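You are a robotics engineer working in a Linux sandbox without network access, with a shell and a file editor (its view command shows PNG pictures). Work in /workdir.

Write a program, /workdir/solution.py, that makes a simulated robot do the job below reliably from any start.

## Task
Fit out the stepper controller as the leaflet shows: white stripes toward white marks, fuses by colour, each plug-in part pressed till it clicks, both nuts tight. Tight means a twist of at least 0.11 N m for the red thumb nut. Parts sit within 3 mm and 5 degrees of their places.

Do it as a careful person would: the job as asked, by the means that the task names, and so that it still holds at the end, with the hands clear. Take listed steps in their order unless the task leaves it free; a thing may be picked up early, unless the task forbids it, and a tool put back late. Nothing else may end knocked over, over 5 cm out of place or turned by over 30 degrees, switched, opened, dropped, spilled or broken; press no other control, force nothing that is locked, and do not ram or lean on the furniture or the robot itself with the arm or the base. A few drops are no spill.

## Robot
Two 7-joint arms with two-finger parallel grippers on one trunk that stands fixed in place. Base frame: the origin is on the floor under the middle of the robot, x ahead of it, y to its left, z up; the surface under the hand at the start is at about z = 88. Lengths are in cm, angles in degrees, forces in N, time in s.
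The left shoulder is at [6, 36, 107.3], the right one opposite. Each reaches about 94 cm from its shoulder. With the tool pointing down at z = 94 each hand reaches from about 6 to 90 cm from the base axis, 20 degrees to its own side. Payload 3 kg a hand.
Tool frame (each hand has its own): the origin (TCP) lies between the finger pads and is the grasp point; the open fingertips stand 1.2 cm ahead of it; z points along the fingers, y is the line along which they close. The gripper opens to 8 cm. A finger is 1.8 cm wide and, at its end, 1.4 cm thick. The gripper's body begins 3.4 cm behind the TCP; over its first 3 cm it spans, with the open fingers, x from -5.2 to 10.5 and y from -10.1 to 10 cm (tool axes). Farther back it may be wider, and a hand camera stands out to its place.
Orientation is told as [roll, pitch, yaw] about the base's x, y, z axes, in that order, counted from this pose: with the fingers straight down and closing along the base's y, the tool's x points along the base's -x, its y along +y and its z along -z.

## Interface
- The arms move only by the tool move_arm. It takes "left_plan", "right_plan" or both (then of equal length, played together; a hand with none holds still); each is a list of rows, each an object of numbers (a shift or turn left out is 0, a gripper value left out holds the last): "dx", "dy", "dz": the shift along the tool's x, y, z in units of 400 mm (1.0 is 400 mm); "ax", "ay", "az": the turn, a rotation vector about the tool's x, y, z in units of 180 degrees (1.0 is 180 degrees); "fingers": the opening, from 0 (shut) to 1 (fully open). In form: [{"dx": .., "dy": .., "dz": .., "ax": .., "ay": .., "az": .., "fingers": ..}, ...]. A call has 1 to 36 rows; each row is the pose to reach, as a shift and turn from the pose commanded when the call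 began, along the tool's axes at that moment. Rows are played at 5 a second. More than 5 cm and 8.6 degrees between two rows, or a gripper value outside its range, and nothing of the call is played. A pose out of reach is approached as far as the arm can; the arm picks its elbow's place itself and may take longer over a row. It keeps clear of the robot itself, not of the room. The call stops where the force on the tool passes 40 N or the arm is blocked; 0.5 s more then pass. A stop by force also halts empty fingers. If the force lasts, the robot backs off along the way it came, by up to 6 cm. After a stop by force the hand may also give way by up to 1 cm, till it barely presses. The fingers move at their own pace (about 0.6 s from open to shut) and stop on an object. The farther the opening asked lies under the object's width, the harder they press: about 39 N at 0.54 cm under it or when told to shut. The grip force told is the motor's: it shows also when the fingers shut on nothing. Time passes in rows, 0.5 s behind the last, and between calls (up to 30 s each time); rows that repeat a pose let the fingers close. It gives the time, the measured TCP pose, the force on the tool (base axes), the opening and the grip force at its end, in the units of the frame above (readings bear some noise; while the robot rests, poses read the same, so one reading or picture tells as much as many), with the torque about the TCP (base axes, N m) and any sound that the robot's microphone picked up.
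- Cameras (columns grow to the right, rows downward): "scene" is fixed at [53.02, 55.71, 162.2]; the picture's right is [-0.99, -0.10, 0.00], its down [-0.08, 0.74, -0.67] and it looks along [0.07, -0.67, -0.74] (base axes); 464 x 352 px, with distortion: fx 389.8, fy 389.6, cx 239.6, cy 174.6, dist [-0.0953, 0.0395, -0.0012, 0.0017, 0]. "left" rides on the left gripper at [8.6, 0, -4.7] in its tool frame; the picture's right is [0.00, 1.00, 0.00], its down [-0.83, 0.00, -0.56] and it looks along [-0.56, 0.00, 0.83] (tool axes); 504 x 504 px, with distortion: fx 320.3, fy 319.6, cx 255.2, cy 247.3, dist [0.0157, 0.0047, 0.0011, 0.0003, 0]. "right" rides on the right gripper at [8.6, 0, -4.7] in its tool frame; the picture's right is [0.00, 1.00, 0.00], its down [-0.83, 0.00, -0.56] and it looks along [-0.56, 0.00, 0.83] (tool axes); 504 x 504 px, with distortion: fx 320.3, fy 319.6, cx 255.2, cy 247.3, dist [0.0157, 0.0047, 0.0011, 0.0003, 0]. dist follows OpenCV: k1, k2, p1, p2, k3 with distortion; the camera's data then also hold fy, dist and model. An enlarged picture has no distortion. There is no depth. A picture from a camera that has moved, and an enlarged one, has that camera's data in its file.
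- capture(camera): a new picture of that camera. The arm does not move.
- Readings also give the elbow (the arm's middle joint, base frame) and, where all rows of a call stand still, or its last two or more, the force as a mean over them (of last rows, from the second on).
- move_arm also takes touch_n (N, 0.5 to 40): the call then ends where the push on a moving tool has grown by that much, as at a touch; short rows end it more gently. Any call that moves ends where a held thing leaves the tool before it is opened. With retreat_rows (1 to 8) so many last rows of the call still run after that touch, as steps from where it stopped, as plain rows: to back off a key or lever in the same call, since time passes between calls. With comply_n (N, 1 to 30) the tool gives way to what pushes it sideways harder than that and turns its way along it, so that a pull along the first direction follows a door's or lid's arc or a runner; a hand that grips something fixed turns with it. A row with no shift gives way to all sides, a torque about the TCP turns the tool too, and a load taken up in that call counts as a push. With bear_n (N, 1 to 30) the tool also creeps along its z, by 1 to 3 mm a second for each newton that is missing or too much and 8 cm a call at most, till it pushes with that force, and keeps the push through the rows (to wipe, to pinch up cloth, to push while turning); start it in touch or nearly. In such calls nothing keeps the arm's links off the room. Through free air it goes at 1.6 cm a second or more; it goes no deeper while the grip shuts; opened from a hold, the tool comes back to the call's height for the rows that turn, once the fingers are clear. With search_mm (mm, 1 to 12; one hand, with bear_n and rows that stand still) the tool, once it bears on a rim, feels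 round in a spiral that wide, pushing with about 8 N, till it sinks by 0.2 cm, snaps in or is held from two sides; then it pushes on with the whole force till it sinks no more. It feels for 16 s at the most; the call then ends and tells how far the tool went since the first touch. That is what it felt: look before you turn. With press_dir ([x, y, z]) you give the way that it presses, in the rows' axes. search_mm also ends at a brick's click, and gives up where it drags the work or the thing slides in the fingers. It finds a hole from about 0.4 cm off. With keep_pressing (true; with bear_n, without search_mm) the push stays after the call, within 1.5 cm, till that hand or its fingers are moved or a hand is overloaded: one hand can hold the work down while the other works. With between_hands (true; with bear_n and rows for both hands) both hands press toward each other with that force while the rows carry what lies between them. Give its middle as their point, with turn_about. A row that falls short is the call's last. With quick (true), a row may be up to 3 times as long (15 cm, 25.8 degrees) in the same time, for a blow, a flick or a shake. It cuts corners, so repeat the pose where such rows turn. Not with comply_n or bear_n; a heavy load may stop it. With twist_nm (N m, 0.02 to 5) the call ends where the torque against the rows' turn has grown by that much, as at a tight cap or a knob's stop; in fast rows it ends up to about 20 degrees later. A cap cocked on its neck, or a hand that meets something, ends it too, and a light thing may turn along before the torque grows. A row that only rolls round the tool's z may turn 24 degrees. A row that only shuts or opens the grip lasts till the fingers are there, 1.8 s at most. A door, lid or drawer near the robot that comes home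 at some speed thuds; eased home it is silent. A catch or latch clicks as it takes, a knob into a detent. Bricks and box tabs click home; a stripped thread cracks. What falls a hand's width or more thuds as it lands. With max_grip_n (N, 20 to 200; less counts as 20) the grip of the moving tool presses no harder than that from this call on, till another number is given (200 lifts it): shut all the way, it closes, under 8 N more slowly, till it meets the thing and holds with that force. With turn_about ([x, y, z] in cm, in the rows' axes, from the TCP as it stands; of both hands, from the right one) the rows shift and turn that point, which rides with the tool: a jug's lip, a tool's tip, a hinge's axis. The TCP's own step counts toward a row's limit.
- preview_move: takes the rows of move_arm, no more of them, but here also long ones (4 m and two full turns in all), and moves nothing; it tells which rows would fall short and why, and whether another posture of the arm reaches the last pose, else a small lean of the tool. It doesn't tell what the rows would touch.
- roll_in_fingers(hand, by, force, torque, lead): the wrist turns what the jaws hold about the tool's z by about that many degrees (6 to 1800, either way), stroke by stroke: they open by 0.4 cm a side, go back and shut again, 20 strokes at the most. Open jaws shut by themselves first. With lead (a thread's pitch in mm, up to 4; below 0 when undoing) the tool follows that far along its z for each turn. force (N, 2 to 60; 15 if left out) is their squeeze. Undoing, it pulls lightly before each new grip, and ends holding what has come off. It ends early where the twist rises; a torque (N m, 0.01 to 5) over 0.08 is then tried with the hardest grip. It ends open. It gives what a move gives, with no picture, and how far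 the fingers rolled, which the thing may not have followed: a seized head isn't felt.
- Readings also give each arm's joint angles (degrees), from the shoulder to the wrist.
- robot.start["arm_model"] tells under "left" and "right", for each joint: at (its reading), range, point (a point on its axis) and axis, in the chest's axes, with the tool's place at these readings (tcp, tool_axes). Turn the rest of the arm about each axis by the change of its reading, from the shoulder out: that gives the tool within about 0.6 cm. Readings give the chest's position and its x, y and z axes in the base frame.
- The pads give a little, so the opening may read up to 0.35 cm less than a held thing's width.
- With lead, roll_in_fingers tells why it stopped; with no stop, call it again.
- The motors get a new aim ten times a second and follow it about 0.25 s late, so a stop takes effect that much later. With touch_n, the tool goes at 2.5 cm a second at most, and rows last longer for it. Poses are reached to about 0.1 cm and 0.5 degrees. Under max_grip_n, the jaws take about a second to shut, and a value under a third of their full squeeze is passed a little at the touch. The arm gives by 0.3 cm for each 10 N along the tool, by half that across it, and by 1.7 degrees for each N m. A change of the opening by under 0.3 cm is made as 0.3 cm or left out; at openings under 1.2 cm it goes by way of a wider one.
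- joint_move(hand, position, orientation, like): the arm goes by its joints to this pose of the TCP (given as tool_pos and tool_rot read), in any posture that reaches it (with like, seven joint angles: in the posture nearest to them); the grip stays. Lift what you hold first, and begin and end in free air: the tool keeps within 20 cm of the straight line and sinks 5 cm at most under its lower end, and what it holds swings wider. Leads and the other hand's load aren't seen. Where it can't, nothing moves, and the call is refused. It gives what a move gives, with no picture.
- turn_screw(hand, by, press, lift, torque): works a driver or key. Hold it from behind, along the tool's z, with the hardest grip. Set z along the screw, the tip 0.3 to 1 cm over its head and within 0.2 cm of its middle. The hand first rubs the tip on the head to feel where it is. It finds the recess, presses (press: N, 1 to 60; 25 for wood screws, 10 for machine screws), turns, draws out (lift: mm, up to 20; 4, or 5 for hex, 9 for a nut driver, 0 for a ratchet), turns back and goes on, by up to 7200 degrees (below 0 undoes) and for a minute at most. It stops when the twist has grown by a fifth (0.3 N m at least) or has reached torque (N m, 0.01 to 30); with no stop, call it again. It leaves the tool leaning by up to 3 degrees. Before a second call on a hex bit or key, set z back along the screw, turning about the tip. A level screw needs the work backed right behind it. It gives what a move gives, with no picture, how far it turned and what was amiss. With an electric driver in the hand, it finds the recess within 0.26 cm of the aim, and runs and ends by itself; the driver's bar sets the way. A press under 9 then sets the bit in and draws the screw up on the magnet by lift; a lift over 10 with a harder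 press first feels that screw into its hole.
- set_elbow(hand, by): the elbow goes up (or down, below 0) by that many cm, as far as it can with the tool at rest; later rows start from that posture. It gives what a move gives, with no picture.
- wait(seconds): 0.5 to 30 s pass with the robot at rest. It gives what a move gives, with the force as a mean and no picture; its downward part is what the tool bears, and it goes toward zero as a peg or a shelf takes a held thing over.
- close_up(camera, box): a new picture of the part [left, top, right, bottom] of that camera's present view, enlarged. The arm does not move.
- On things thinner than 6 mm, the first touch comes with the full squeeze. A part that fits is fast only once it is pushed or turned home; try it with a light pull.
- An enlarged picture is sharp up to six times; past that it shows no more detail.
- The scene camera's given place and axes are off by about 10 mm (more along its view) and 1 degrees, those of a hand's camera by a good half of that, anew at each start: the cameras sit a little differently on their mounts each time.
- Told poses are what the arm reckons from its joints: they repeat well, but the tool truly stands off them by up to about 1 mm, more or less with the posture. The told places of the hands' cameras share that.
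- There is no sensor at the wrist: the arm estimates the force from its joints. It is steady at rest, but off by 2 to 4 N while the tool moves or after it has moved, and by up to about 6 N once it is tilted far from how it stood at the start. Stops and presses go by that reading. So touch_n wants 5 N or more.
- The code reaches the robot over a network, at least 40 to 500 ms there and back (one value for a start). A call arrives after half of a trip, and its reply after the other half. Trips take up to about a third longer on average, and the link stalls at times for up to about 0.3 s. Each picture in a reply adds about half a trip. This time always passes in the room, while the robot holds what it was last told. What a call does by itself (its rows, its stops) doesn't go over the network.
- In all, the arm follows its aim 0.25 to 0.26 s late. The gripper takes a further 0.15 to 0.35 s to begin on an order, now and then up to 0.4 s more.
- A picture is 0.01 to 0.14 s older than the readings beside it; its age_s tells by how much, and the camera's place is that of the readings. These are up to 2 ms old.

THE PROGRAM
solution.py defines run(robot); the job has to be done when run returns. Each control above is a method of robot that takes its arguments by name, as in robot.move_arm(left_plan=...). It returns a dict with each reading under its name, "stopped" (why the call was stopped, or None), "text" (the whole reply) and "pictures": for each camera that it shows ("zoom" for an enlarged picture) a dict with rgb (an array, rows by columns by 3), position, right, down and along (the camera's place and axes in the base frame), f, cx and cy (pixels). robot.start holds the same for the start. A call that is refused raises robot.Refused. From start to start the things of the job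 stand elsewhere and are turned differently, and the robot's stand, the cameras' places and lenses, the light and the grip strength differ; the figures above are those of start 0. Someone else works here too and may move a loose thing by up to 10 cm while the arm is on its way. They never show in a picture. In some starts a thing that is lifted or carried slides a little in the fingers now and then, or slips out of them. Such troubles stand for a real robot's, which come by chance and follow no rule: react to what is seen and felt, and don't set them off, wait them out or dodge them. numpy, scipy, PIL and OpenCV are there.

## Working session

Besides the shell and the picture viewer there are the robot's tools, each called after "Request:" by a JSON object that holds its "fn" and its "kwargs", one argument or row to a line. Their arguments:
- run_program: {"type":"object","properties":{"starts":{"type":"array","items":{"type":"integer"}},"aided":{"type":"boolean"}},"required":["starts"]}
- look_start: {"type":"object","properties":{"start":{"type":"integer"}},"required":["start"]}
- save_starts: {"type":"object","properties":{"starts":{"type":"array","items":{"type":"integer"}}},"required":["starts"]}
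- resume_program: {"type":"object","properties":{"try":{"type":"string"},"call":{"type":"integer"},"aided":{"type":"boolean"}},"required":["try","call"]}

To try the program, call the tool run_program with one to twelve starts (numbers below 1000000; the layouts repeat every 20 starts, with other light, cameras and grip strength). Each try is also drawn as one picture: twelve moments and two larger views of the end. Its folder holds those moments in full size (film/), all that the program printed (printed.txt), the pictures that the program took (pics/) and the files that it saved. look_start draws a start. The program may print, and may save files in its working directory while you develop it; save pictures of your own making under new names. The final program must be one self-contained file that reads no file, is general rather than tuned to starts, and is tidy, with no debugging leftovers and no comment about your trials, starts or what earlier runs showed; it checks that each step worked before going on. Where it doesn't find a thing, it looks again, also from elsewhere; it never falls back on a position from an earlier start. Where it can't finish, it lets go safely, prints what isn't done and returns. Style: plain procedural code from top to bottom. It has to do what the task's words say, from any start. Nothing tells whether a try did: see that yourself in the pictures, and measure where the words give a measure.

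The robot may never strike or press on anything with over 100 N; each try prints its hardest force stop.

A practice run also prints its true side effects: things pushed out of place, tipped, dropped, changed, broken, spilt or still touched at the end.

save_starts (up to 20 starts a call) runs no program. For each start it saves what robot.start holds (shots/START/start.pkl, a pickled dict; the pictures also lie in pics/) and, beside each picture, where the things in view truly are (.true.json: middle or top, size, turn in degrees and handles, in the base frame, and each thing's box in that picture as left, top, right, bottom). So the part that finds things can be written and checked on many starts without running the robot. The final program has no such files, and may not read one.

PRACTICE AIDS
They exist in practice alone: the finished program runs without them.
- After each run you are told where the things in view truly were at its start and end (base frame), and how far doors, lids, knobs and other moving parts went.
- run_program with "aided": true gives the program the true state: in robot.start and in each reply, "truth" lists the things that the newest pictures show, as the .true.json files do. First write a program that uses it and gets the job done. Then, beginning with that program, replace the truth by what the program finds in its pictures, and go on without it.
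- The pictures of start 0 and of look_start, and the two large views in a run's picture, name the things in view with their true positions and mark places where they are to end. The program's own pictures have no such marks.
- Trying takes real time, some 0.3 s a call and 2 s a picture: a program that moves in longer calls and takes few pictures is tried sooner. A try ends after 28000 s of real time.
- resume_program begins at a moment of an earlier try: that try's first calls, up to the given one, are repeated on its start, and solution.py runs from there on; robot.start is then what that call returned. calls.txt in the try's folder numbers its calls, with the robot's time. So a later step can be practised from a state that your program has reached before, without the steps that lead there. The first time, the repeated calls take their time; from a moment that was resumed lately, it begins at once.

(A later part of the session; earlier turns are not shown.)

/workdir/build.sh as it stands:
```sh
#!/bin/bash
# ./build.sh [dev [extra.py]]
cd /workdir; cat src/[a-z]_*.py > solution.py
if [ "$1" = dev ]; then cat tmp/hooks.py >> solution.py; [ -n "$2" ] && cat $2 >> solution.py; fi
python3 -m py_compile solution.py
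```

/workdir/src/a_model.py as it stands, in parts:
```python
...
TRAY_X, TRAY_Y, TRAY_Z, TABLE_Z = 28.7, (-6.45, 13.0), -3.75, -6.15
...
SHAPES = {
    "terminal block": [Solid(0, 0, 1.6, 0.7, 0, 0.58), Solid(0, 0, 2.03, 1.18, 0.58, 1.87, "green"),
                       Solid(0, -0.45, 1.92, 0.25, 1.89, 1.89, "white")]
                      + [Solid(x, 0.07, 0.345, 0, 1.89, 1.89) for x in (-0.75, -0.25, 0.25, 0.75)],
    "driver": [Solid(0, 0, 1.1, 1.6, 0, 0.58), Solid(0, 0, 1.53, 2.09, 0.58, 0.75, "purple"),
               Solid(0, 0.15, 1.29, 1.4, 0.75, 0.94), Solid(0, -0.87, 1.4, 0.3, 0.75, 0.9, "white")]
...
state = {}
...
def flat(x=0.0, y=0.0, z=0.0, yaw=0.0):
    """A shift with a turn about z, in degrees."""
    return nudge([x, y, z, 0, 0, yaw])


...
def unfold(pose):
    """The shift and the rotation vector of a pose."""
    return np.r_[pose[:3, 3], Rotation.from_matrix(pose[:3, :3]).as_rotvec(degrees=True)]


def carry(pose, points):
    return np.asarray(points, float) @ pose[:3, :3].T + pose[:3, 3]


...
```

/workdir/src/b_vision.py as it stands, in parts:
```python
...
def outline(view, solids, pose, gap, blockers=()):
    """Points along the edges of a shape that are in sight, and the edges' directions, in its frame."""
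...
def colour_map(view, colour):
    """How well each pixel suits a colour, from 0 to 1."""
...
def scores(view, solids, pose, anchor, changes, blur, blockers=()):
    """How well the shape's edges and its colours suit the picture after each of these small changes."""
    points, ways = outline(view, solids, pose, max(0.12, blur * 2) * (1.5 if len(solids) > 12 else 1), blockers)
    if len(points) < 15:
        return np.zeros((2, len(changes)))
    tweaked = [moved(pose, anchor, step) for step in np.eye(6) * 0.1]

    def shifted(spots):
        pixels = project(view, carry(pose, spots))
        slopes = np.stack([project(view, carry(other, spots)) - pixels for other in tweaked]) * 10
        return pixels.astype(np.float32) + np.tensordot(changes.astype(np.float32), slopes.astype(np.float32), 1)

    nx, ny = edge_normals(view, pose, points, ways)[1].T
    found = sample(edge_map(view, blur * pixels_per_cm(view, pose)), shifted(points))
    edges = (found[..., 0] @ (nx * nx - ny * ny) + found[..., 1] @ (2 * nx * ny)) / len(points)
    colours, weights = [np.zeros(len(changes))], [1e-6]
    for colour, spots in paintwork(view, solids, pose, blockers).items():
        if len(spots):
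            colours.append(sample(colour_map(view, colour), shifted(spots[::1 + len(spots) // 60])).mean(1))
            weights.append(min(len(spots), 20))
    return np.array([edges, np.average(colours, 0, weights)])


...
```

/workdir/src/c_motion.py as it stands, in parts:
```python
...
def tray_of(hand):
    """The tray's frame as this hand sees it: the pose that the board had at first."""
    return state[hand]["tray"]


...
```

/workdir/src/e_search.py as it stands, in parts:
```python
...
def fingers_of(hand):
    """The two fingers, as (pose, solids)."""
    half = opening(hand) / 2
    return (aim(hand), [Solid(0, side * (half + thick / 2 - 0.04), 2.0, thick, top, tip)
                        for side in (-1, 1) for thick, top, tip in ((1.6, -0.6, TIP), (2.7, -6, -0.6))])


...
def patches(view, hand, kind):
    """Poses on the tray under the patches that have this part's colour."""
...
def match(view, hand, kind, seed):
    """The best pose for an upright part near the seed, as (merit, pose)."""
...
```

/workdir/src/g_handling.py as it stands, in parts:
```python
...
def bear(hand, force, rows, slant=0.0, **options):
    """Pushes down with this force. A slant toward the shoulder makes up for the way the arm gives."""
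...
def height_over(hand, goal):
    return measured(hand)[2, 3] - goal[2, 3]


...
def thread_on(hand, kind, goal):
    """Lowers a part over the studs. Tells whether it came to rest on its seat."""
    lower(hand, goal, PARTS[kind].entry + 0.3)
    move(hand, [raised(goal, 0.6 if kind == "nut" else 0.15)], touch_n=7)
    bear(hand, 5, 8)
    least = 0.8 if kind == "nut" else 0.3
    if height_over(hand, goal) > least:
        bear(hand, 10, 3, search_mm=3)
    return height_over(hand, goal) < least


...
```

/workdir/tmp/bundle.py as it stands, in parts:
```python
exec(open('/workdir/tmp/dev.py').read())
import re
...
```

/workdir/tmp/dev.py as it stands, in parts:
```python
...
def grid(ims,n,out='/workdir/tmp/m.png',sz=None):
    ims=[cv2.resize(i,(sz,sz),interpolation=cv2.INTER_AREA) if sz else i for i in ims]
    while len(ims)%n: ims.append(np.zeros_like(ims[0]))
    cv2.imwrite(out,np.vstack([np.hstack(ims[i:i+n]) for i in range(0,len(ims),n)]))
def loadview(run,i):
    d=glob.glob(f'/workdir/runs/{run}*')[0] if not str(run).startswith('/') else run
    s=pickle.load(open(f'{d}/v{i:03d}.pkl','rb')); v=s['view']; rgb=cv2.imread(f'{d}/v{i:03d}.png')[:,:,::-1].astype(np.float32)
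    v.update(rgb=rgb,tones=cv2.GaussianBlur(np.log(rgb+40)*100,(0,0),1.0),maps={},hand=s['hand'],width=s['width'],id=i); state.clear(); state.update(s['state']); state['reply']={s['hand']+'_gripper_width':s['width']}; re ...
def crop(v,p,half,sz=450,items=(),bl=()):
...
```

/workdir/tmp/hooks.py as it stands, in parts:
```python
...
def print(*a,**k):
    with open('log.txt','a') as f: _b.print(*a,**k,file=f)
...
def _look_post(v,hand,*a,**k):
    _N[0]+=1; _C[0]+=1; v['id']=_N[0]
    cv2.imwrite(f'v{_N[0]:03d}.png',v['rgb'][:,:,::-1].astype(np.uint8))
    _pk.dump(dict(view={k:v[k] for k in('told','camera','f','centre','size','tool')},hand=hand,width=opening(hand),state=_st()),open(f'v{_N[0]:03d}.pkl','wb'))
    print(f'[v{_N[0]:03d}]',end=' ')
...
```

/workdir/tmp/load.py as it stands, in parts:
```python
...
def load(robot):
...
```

```bash
cd /workdir && cat tmp/mos.py; rm -f tmp/m.png; python3 tmp/mos.py tmp/m.png 3 500 runs/017_start21/v0{16,17,18,19,20,39}.png; ls runs/017_start21 | tail -5; ls runs/017_start21/pics | head
```

```text
import sys,cv2,numpy as np,glob
out=sys.argv[1]; n=int(sys.argv[2]); sz=int(sys.argv[3]); fs=sys.argv[4:]
flip=False
if fs[0]=='flip': flip=True; fs=fs[1:]
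ims=[]
for f in fs:
    im=cv2.imread(f)
    if flip: im=im[::-1,::-1].copy()
    im=cv2.resize(im,(sz,sz*im.shape[0]//im.shape[1]),interpolation=cv2.INTER_AREA if sz<im.shape[1] else cv2.INTER_CUBIC)
    o=np.zeros((sz,sz,3),np.uint8); o[:im.shape[0]]=im[:sz]
    cv2.putText(o,f.split('/')[-1][:-4],(4,16),0,0.5,(0,255,255),1); ims.append(o)
while len(ims)%n: ims.append(np.zeros_like(ims[0]))
cv2.imwrite(out,np.vstack([np.hstack(ims[i:i+n]) for i in range(0,len(ims),n)]))
v070.png
v071.pkl
v071.png
v072.pkl
v072.png
000_left.json
000_left.png
000_right.json
000_right.png
000_scene.json
000_scene.png
004_zoom.json
004_zoom.png
007_zoom.json
007_zoom.png
```

View /workdir/tmp/m.png

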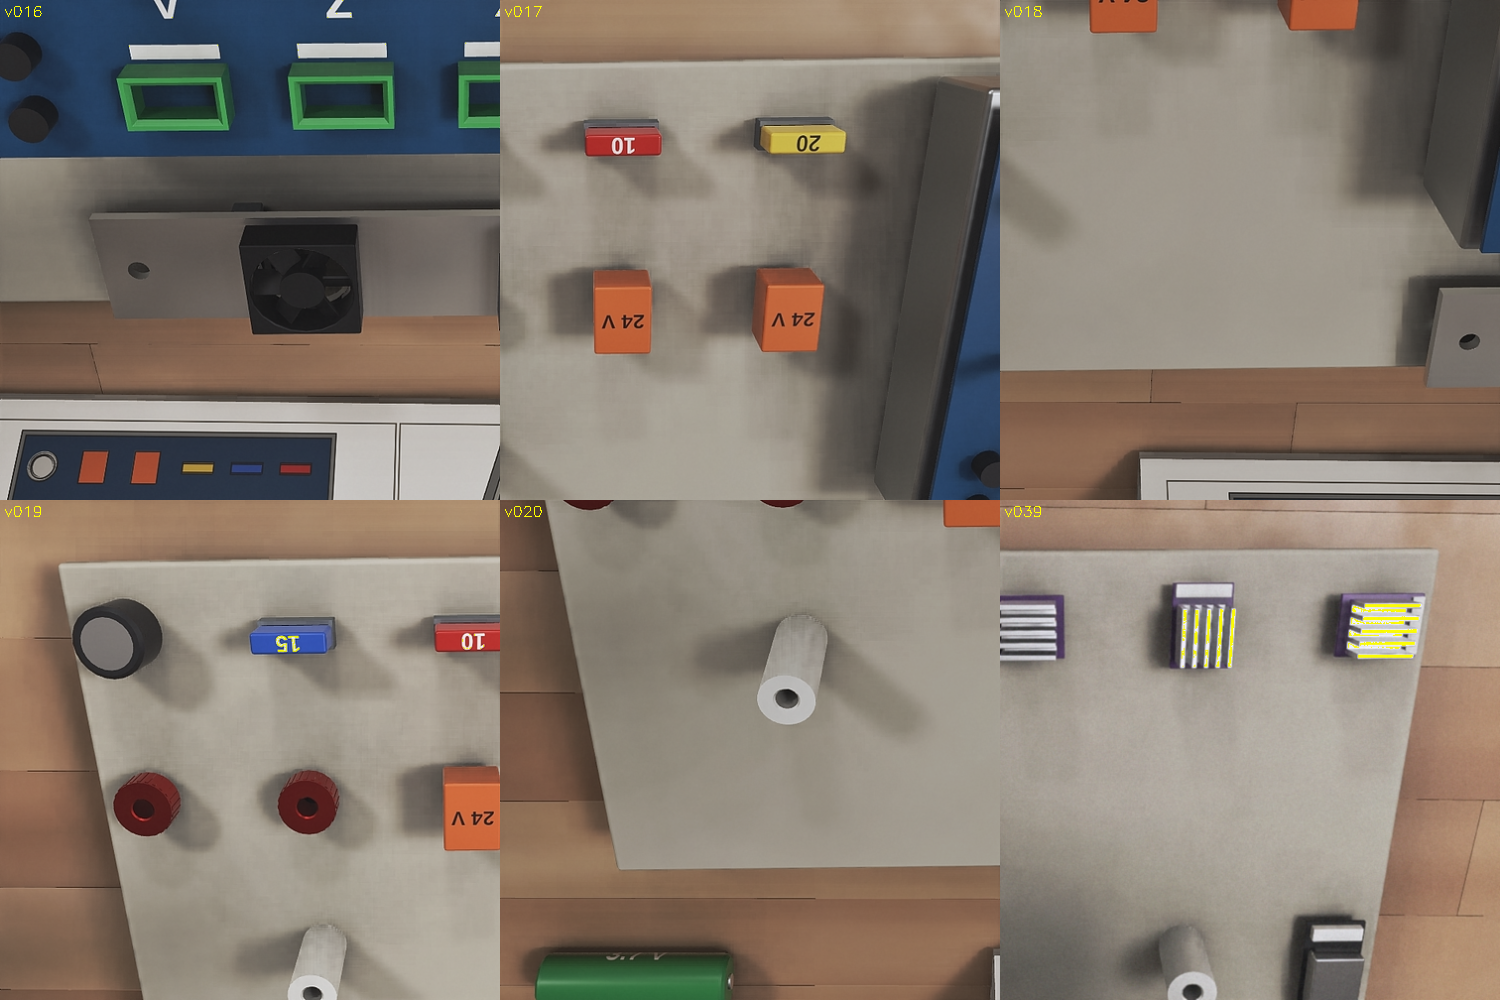

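```bash
cd /workdir && cat > tmp/q.py <<'E'
exec(open('/workdir/tmp/dev.py').read())
v=loadview('017_start21',19); h=v['hand']; state[h]['aim']=v['tool']
tray=tray_of(h)
cm=colour_map(v,'dark')
for s in patches(v,h,'knob'): 
    print(unfold(inv(tray)@s)); r=match(v,h,'knob',s); print(r[0],unfold(inv(tray)@r[1]))
r=match(v,h,'knob',tray@flat(27.2,-4.5,TRAY_Z)); print(r[0],unfold(inv(tray)@r[1]))
grid([v['rgb'][:,:,::-1].clip(0,255).astype(np.uint8),np.dstack([cm*255]*3).astype(np.uint8)],2)
E
rm -f tmp/m.png; python3 tmp/q.py
```

```text
[27.705 -3.016 -3.75   0.     0.     0.   ]
0.04492408215342103 [26.995 -2.817 -3.758 -0.     0.     0.   ]
[18.539 -4.743 -3.75   0.     0.     0.   ]
0.08309106327820608 [18.102 -5.609 -3.75  -0.    -0.     0.   ]
[19.179 -0.123 -3.75   0.     0.     0.   ]
0.05717084070021768 [19.266  0.237 -3.752  0.     0.     0.   ]
[22.618  0.    -3.75   0.     0.     0.   ]
0.13951215848002202 [22.5   -0.142 -3.753  0.    -0.     0.   ]
[27.105  0.082 -3.75   0.     0.     0.   ]
0.13407432591685062 [27.21  -0.032 -3.747 -0.    -0.     0.   ]
0.767466866179631 [27.215 -4.454 -3.754  0.    -0.     0.   ]
```

View /workdir/tmp/m.png

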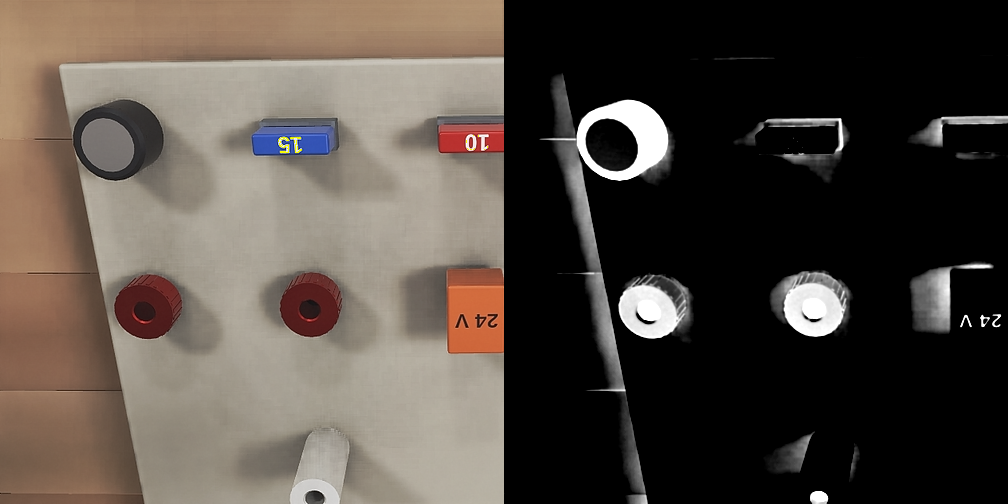

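```bash
cd /workdir && for s in 26 27; do grep -A7 "== red fuse" runs/017_start$s/printed.txt | cut -c1-220; done; grep -A9 "== pillar" runs/017_start27/printed.txt | cut -c1-260; python3 - <<'E'
import pickle
s=pickle.load(open('/workdir/shots/0/start.pkl','rb'))
for j in s['arm_model']['right']['joints'] if 'joints' in s['arm_model']['right'] else s['arm_model']['right'].items(): print(j)
E
```

```text
== red fuse [-7.4 -3.9] call 194 t=662
  plan right hold (0.00,0.00,2.10|0.0,0.0,0.0) from (18.02,-4.69,-3.67|-0.0,-0.0,-179.8) to (-7.36,-4.15,0.10|-0.0,-0.0,-179.2)
[v046] m red fuse 0.91 (18.07,-4.67,-3.67|-0.0,-0.0,-179.5)
[v047] held 0.17 (0.04,0.04,0.02|0.0,0.0,-0.0) 0.00 (0.09,0.04,0.07|0.0,1.6,-0.0)  board 0.70 (0.00,-0.18,-0.00|0.1,-0.0,0.7)
    c205 move r bear_n=6 [-7.31 -4.14  2.73] h=0.55 F [-1.7, 0.0, 6.0] Tz -0.04 w 0.42 | 
    c206 move r bear_n=18 [-7.31 -4.14  2.67] h=0.49 F [-1.1, -1.1, 17.4] Tz -0.03 w 0.42 | 
    c207 move r bear_n=30 [-7.3  -4.14  2.66] h=0.48 F [-3.1, -2.5, 29.4] Tz -0.02 w 0.42 | 
    c208 move r bear_n=30 search_mm=2.5 [-7.09 -4.44  2.65] h=0.47 F [-2.6, -1.2, 10.7] Tz -0.06 w 0.42 |  the right tool went since the first touch: [-0.27, -0.2, 0.0]
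== red fuse [-7.4 -3.9] call 208 t=687
  plan right hold (0.00,0.00,2.10|0.0,0.0,0.0) from (18.03,-4.81,-3.67|-0.0,0.0,-179.2) to (-7.33,-4.13,0.10|-0.0,-0.0,-179.0)
[v056] m red fuse 0.95 (17.99,-4.79,-3.67|-0.0,-0.0,-179.7)
[v057] held 0.00 (0.08,-0.01,0.02|-0.0,0.0,-0.0) 0.00 (0.09,-0.01,0.05|-0.0,1.7,-0.0)  board 0.71 (-0.03,-0.06,0.03|0.1,-0.0,1.2)
    c219 move r bear_n=6 [-7.29 -4.12  2.75] h=0.54 F [-1.1, -2.0, 6.3] Tz 0.08 w 0.42 | 
    c220 move r bear_n=18 [-7.29 -4.14  2.46] h=0.25 F [0.4, -2.3, 18.2] Tz 0.11 w 0.42 | 
    c221 move r bear_n=30 [-7.31 -4.14  2.21] h=0.00 F [-2.1, -3.7, 30.7] Tz 0.25 w 0.42 |  heard: snap
== blue fuse [-4.4 -3.9] call 223 t=725
== pillar [8.  0.3] call 278 t=876
  plan right hold (0.00,0.00,3.00|0.0,0.0,0.0) from (22.58,4.82,-3.75|0.0,0.0,180.0) to (7.96,0.36,0.00|-0.0,-0.0,-179.0)
[v066] m pillar 0.84 (22.62,4.84,-3.76|0.0,0.0,180.0)
[v067] held 0.65 (-0.00,-0.02,0.00|0.0,0.0,0.0) 0.66 (0.01,-0.02,-0.00|0.1,0.3,-0.0)  board 0.57 (-0.00,-0.09,0.03|-0.1,-0.0,1.1)
    c289 move r bear_n=5 [7.99 0.36 3.03] h=0.00 F [-0.4, 0.0, 4.8] Tz 0.1 w 1.3 | 
== pillar [-8.   0.3] call 291 t=905
  plan left hold (0.00,0.00,3.00|0.0,0.0,0.0) from (-22.62,4.87,-3.75|0.0,0.0,0.0) to (-8.01,0.05,0.00|0.0,0.0,1.1)
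[v068] m pillar 0.85 (-22.68,4.92,-3.75|0.0,0.0,0.0)
[v069] held 0.71 (-0.02,0.01,-0.01|0.0,0.0,0.0) 0.74 (0.02,0.01,-0.04|-0.0,0.6,0.0)  board 0.22 (-0.01,-0.08,0.01|0.1,0.0,1.2)
    c302 move l touch_n=7 [-8.02  0.08  7.35] h=4.32 F [0.2, -1.0, 0.7] Tz -0.06 w 1.3 | stopped in row 1 (left hand): the force on the tool changed by as much as was asked
    c303 move l bear_n=5 [-8.01  0.11  5.9 ] h=2.87 F [0.5, -0.5, 0.5] Tz -0.13 w 1.3 | 
    c304 move l bear_n=10 search_mm=3 [-8.17 -0.15  3.08] h=0.05 F [-2.8, -0.2, 1.8] Tz 0.05 w 1.3 | stopped in row 3 (left hand): it sank and bears again, or is held from two sides the left tool went since the first touch: [-0.21, 0.13, 0.0]
== bridge [0.  0.3] call 306 t=948
  plan right hold (3.40,0.00,1.75|-0.0,-0.0,-90.0) from (0.05,11.08,-2.96|-0.0,-0.0,-0.0) to (-0.01,0.22,3.00|0.0,0.0,1.2)
[v070] m bridge 0.52 (0.01,11.10,-2.95|0.0,-0.0,0.1)
('at', [3.63, -14.97, -1.1, 111.51, -0.29, 83.44, 2.56])
('range', [[-164.0, 164.0], [-99.0, 99.0], [-164.0, 164.0], [6.0, 174.0], [-164.0, 164.0], [-33.0, 179.0], [-209.0, 119.0]])
('point', [[6.0, -36.0, 0.0], [6.0, -36.0, 0.0], [-2.14, -36.52, 30.53], [5.82, -36.17, 32.66], [44.87, -34.44, 36.48], [44.87, -34.44, 36.48], [53.66, -34.04, 25.78]])
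('axis', [[0.0, 0.0, 1.0], [-0.0633, 0.998, 0.0], [-0.2577, -0.0164, 0.9661], [-0.0448, 0.999, 0.005], [0.9925, 0.0451, -0.114], [-0.0454, 0.999, -0.0001], [0.0003, 0.0, -1.0]])
('slides', [False, False, False, False, False, False, False])
('tcp', [53.67, -34.04, 15.78])
('tool_axes', [[-1.0, -0.0006, -0.0003], [-0.0006, 1.0, 0.0], [0.0003, 0.0, -1.0]])
```

```bash
cd /workdir && cat > tmp/q.py <<'E'
exec(open('/workdir/tmp/dev.py').read())
ims=[]
for run,i in (('017_start26',47),('017_start27',57),('017_start21',54)):
    v=loadview(run,i); h=v['hand']; state[h]['aim']=v['tool']
    e=v['tool']@state[h]['held']
    ims.append(crop(v,carry(e,[0,0,1.1]),2.2,450))
    ims.append(crop(v,carry(e,[0,0,1.1]),2.2,450,[(SHAPES['red fuse'],e)],[fingers_of(h)]))
    print(len(outline(v,SHAPES['red fuse'],e,0.12,[fingers_of(h)])[0]),v['width'])
grid(ims[::2]+ims[1::2],3)
E
rm -f tmp/m.png; python3 tmp/q.py;  grep -A16 "== red fuse" runs/017_start26/printed.txt | cut -c1-220|tail -9
```

```text
18 0.42
17 0.42
16 0.4
    c209 move r bear_n=30 [-7.1  -4.48  2.64] h=0.46 F [-2.4, -2.8, 29.5] Tz 0.03 w 0.42 | 
    c210 move r  [-7.14 -4.43  2.7 ] h=0.52 F [-3.4, -1.3, 5.4] Tz -0.08 w 0.42 | stopped in row 8 (right hand): the force on the tool passed its limit at 42 N (the readings are from after the stop)
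[v048] held 0.00 (0.08,0.00,0.03|0.0,0.0,-0.0) 0.00 (0.05,-0.00,0.07|0.0,1.5,-0.0)  board 0.74 (0.03,-0.28,0.04|0.1,-0.0,1.5)
    c216 move r bear_n=6 [-7.14 -4.34  2.75] h=0.56 F [0.1, 1.1, 4.8] Tz 0.06 w 0.42 | 
    c217 move r bear_n=18 [-7.16 -4.36  2.48] h=0.29 F [0.4, 0.9, 18.1] Tz 0.04 w 0.42 | 
    c218 move r bear_n=30 [-7.17 -4.35  2.15] h=-0.04 F [-0.4, 1.1, 31.4] Tz 0.04 w 0.42 |  heard: snap
== blue fuse [-4.4 -3.9] call 220 t=768
  plan right hold (0.00,0.00,2.10|0.0,0.0,0.0) from (22.58,-4.67,-3.68|-0.0,-0.0,-179.9) to (-4.27,-4.29,0.10|-0.0,-0.0,-178.5)
[v049] m blue fuse 0.85 (22.63,-4.69,-3.68|-0.0,-0.0,-179.4)
```

View /workdir/tmp/m.png

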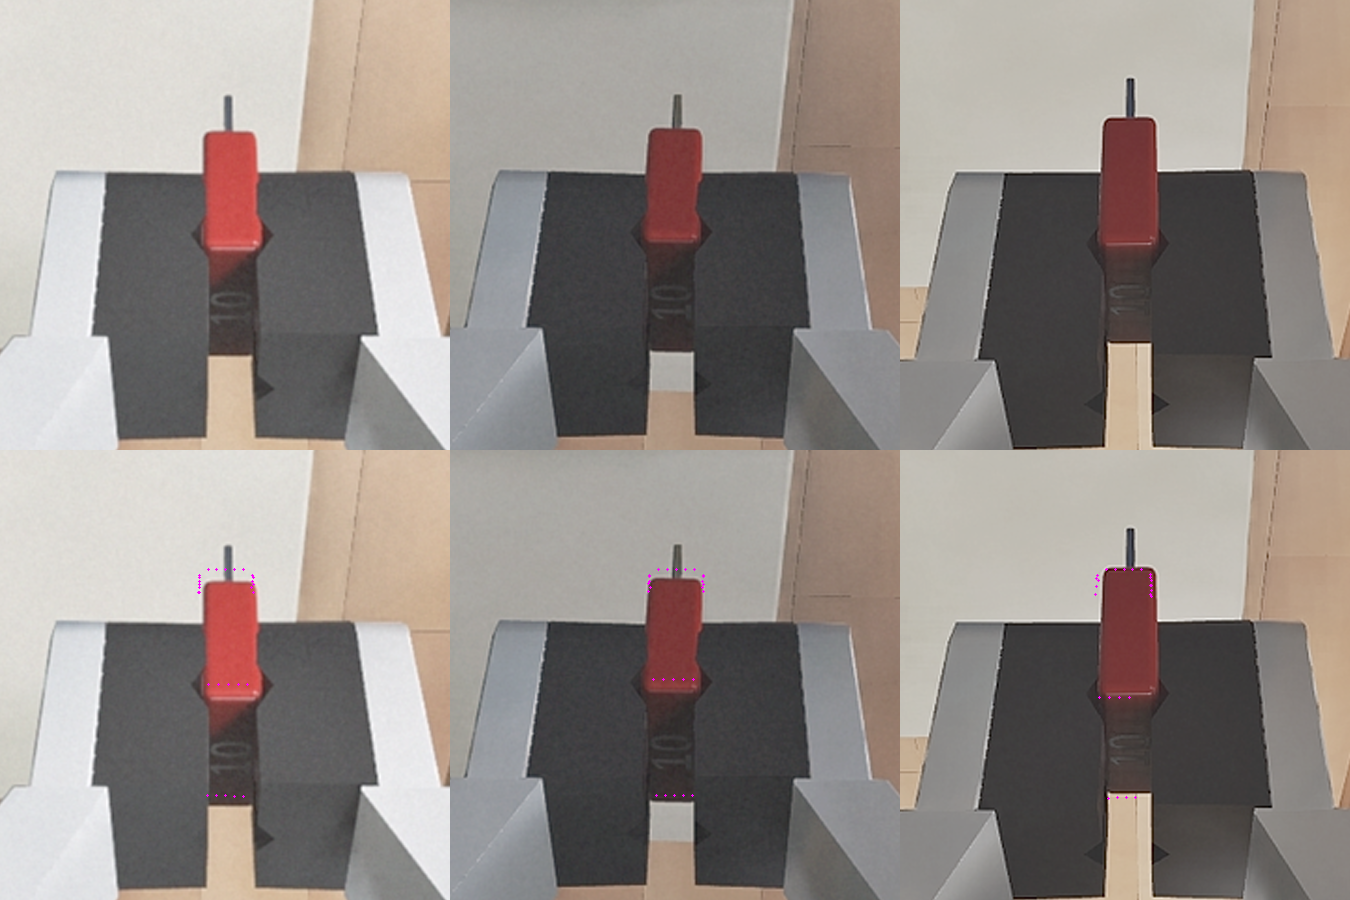

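```bash
cd /workdir && python3 - <<'E'
import re
def sub(f,a,b):
    t=open(f).read(); assert a in t,(f,a); open(f,'w').write(t.replace(a,b))
sub('src/b_vision.py','max(0.12, blur * 2) * (1.5 if len(solids) > 12 else 1), blockers)\n    if len(points) < 15:','max(0.07, blur * 2) * (2 if len(solids) > 12 else 1), blockers)\n    if len(points) < 10:')
sub('src/b_vision.py','''        if len(points) < 15:
            break''','''        if len(points) < 10:
            break''')
sub('src/g_handling.py','bear(hand, 5, 8)','bear(hand, 5, int(np.clip(6 + 6 * height_over(hand, goal), 8, 36)))')
sub('tmp/hooks.py',"v['rgb'][:,:,::-1].astype","v['rgb'][:,:,::-1].clip(0,255).astype")
E
rm -f tmp/NOROLL; ./build.sh dev
```

```text
(no output)
```

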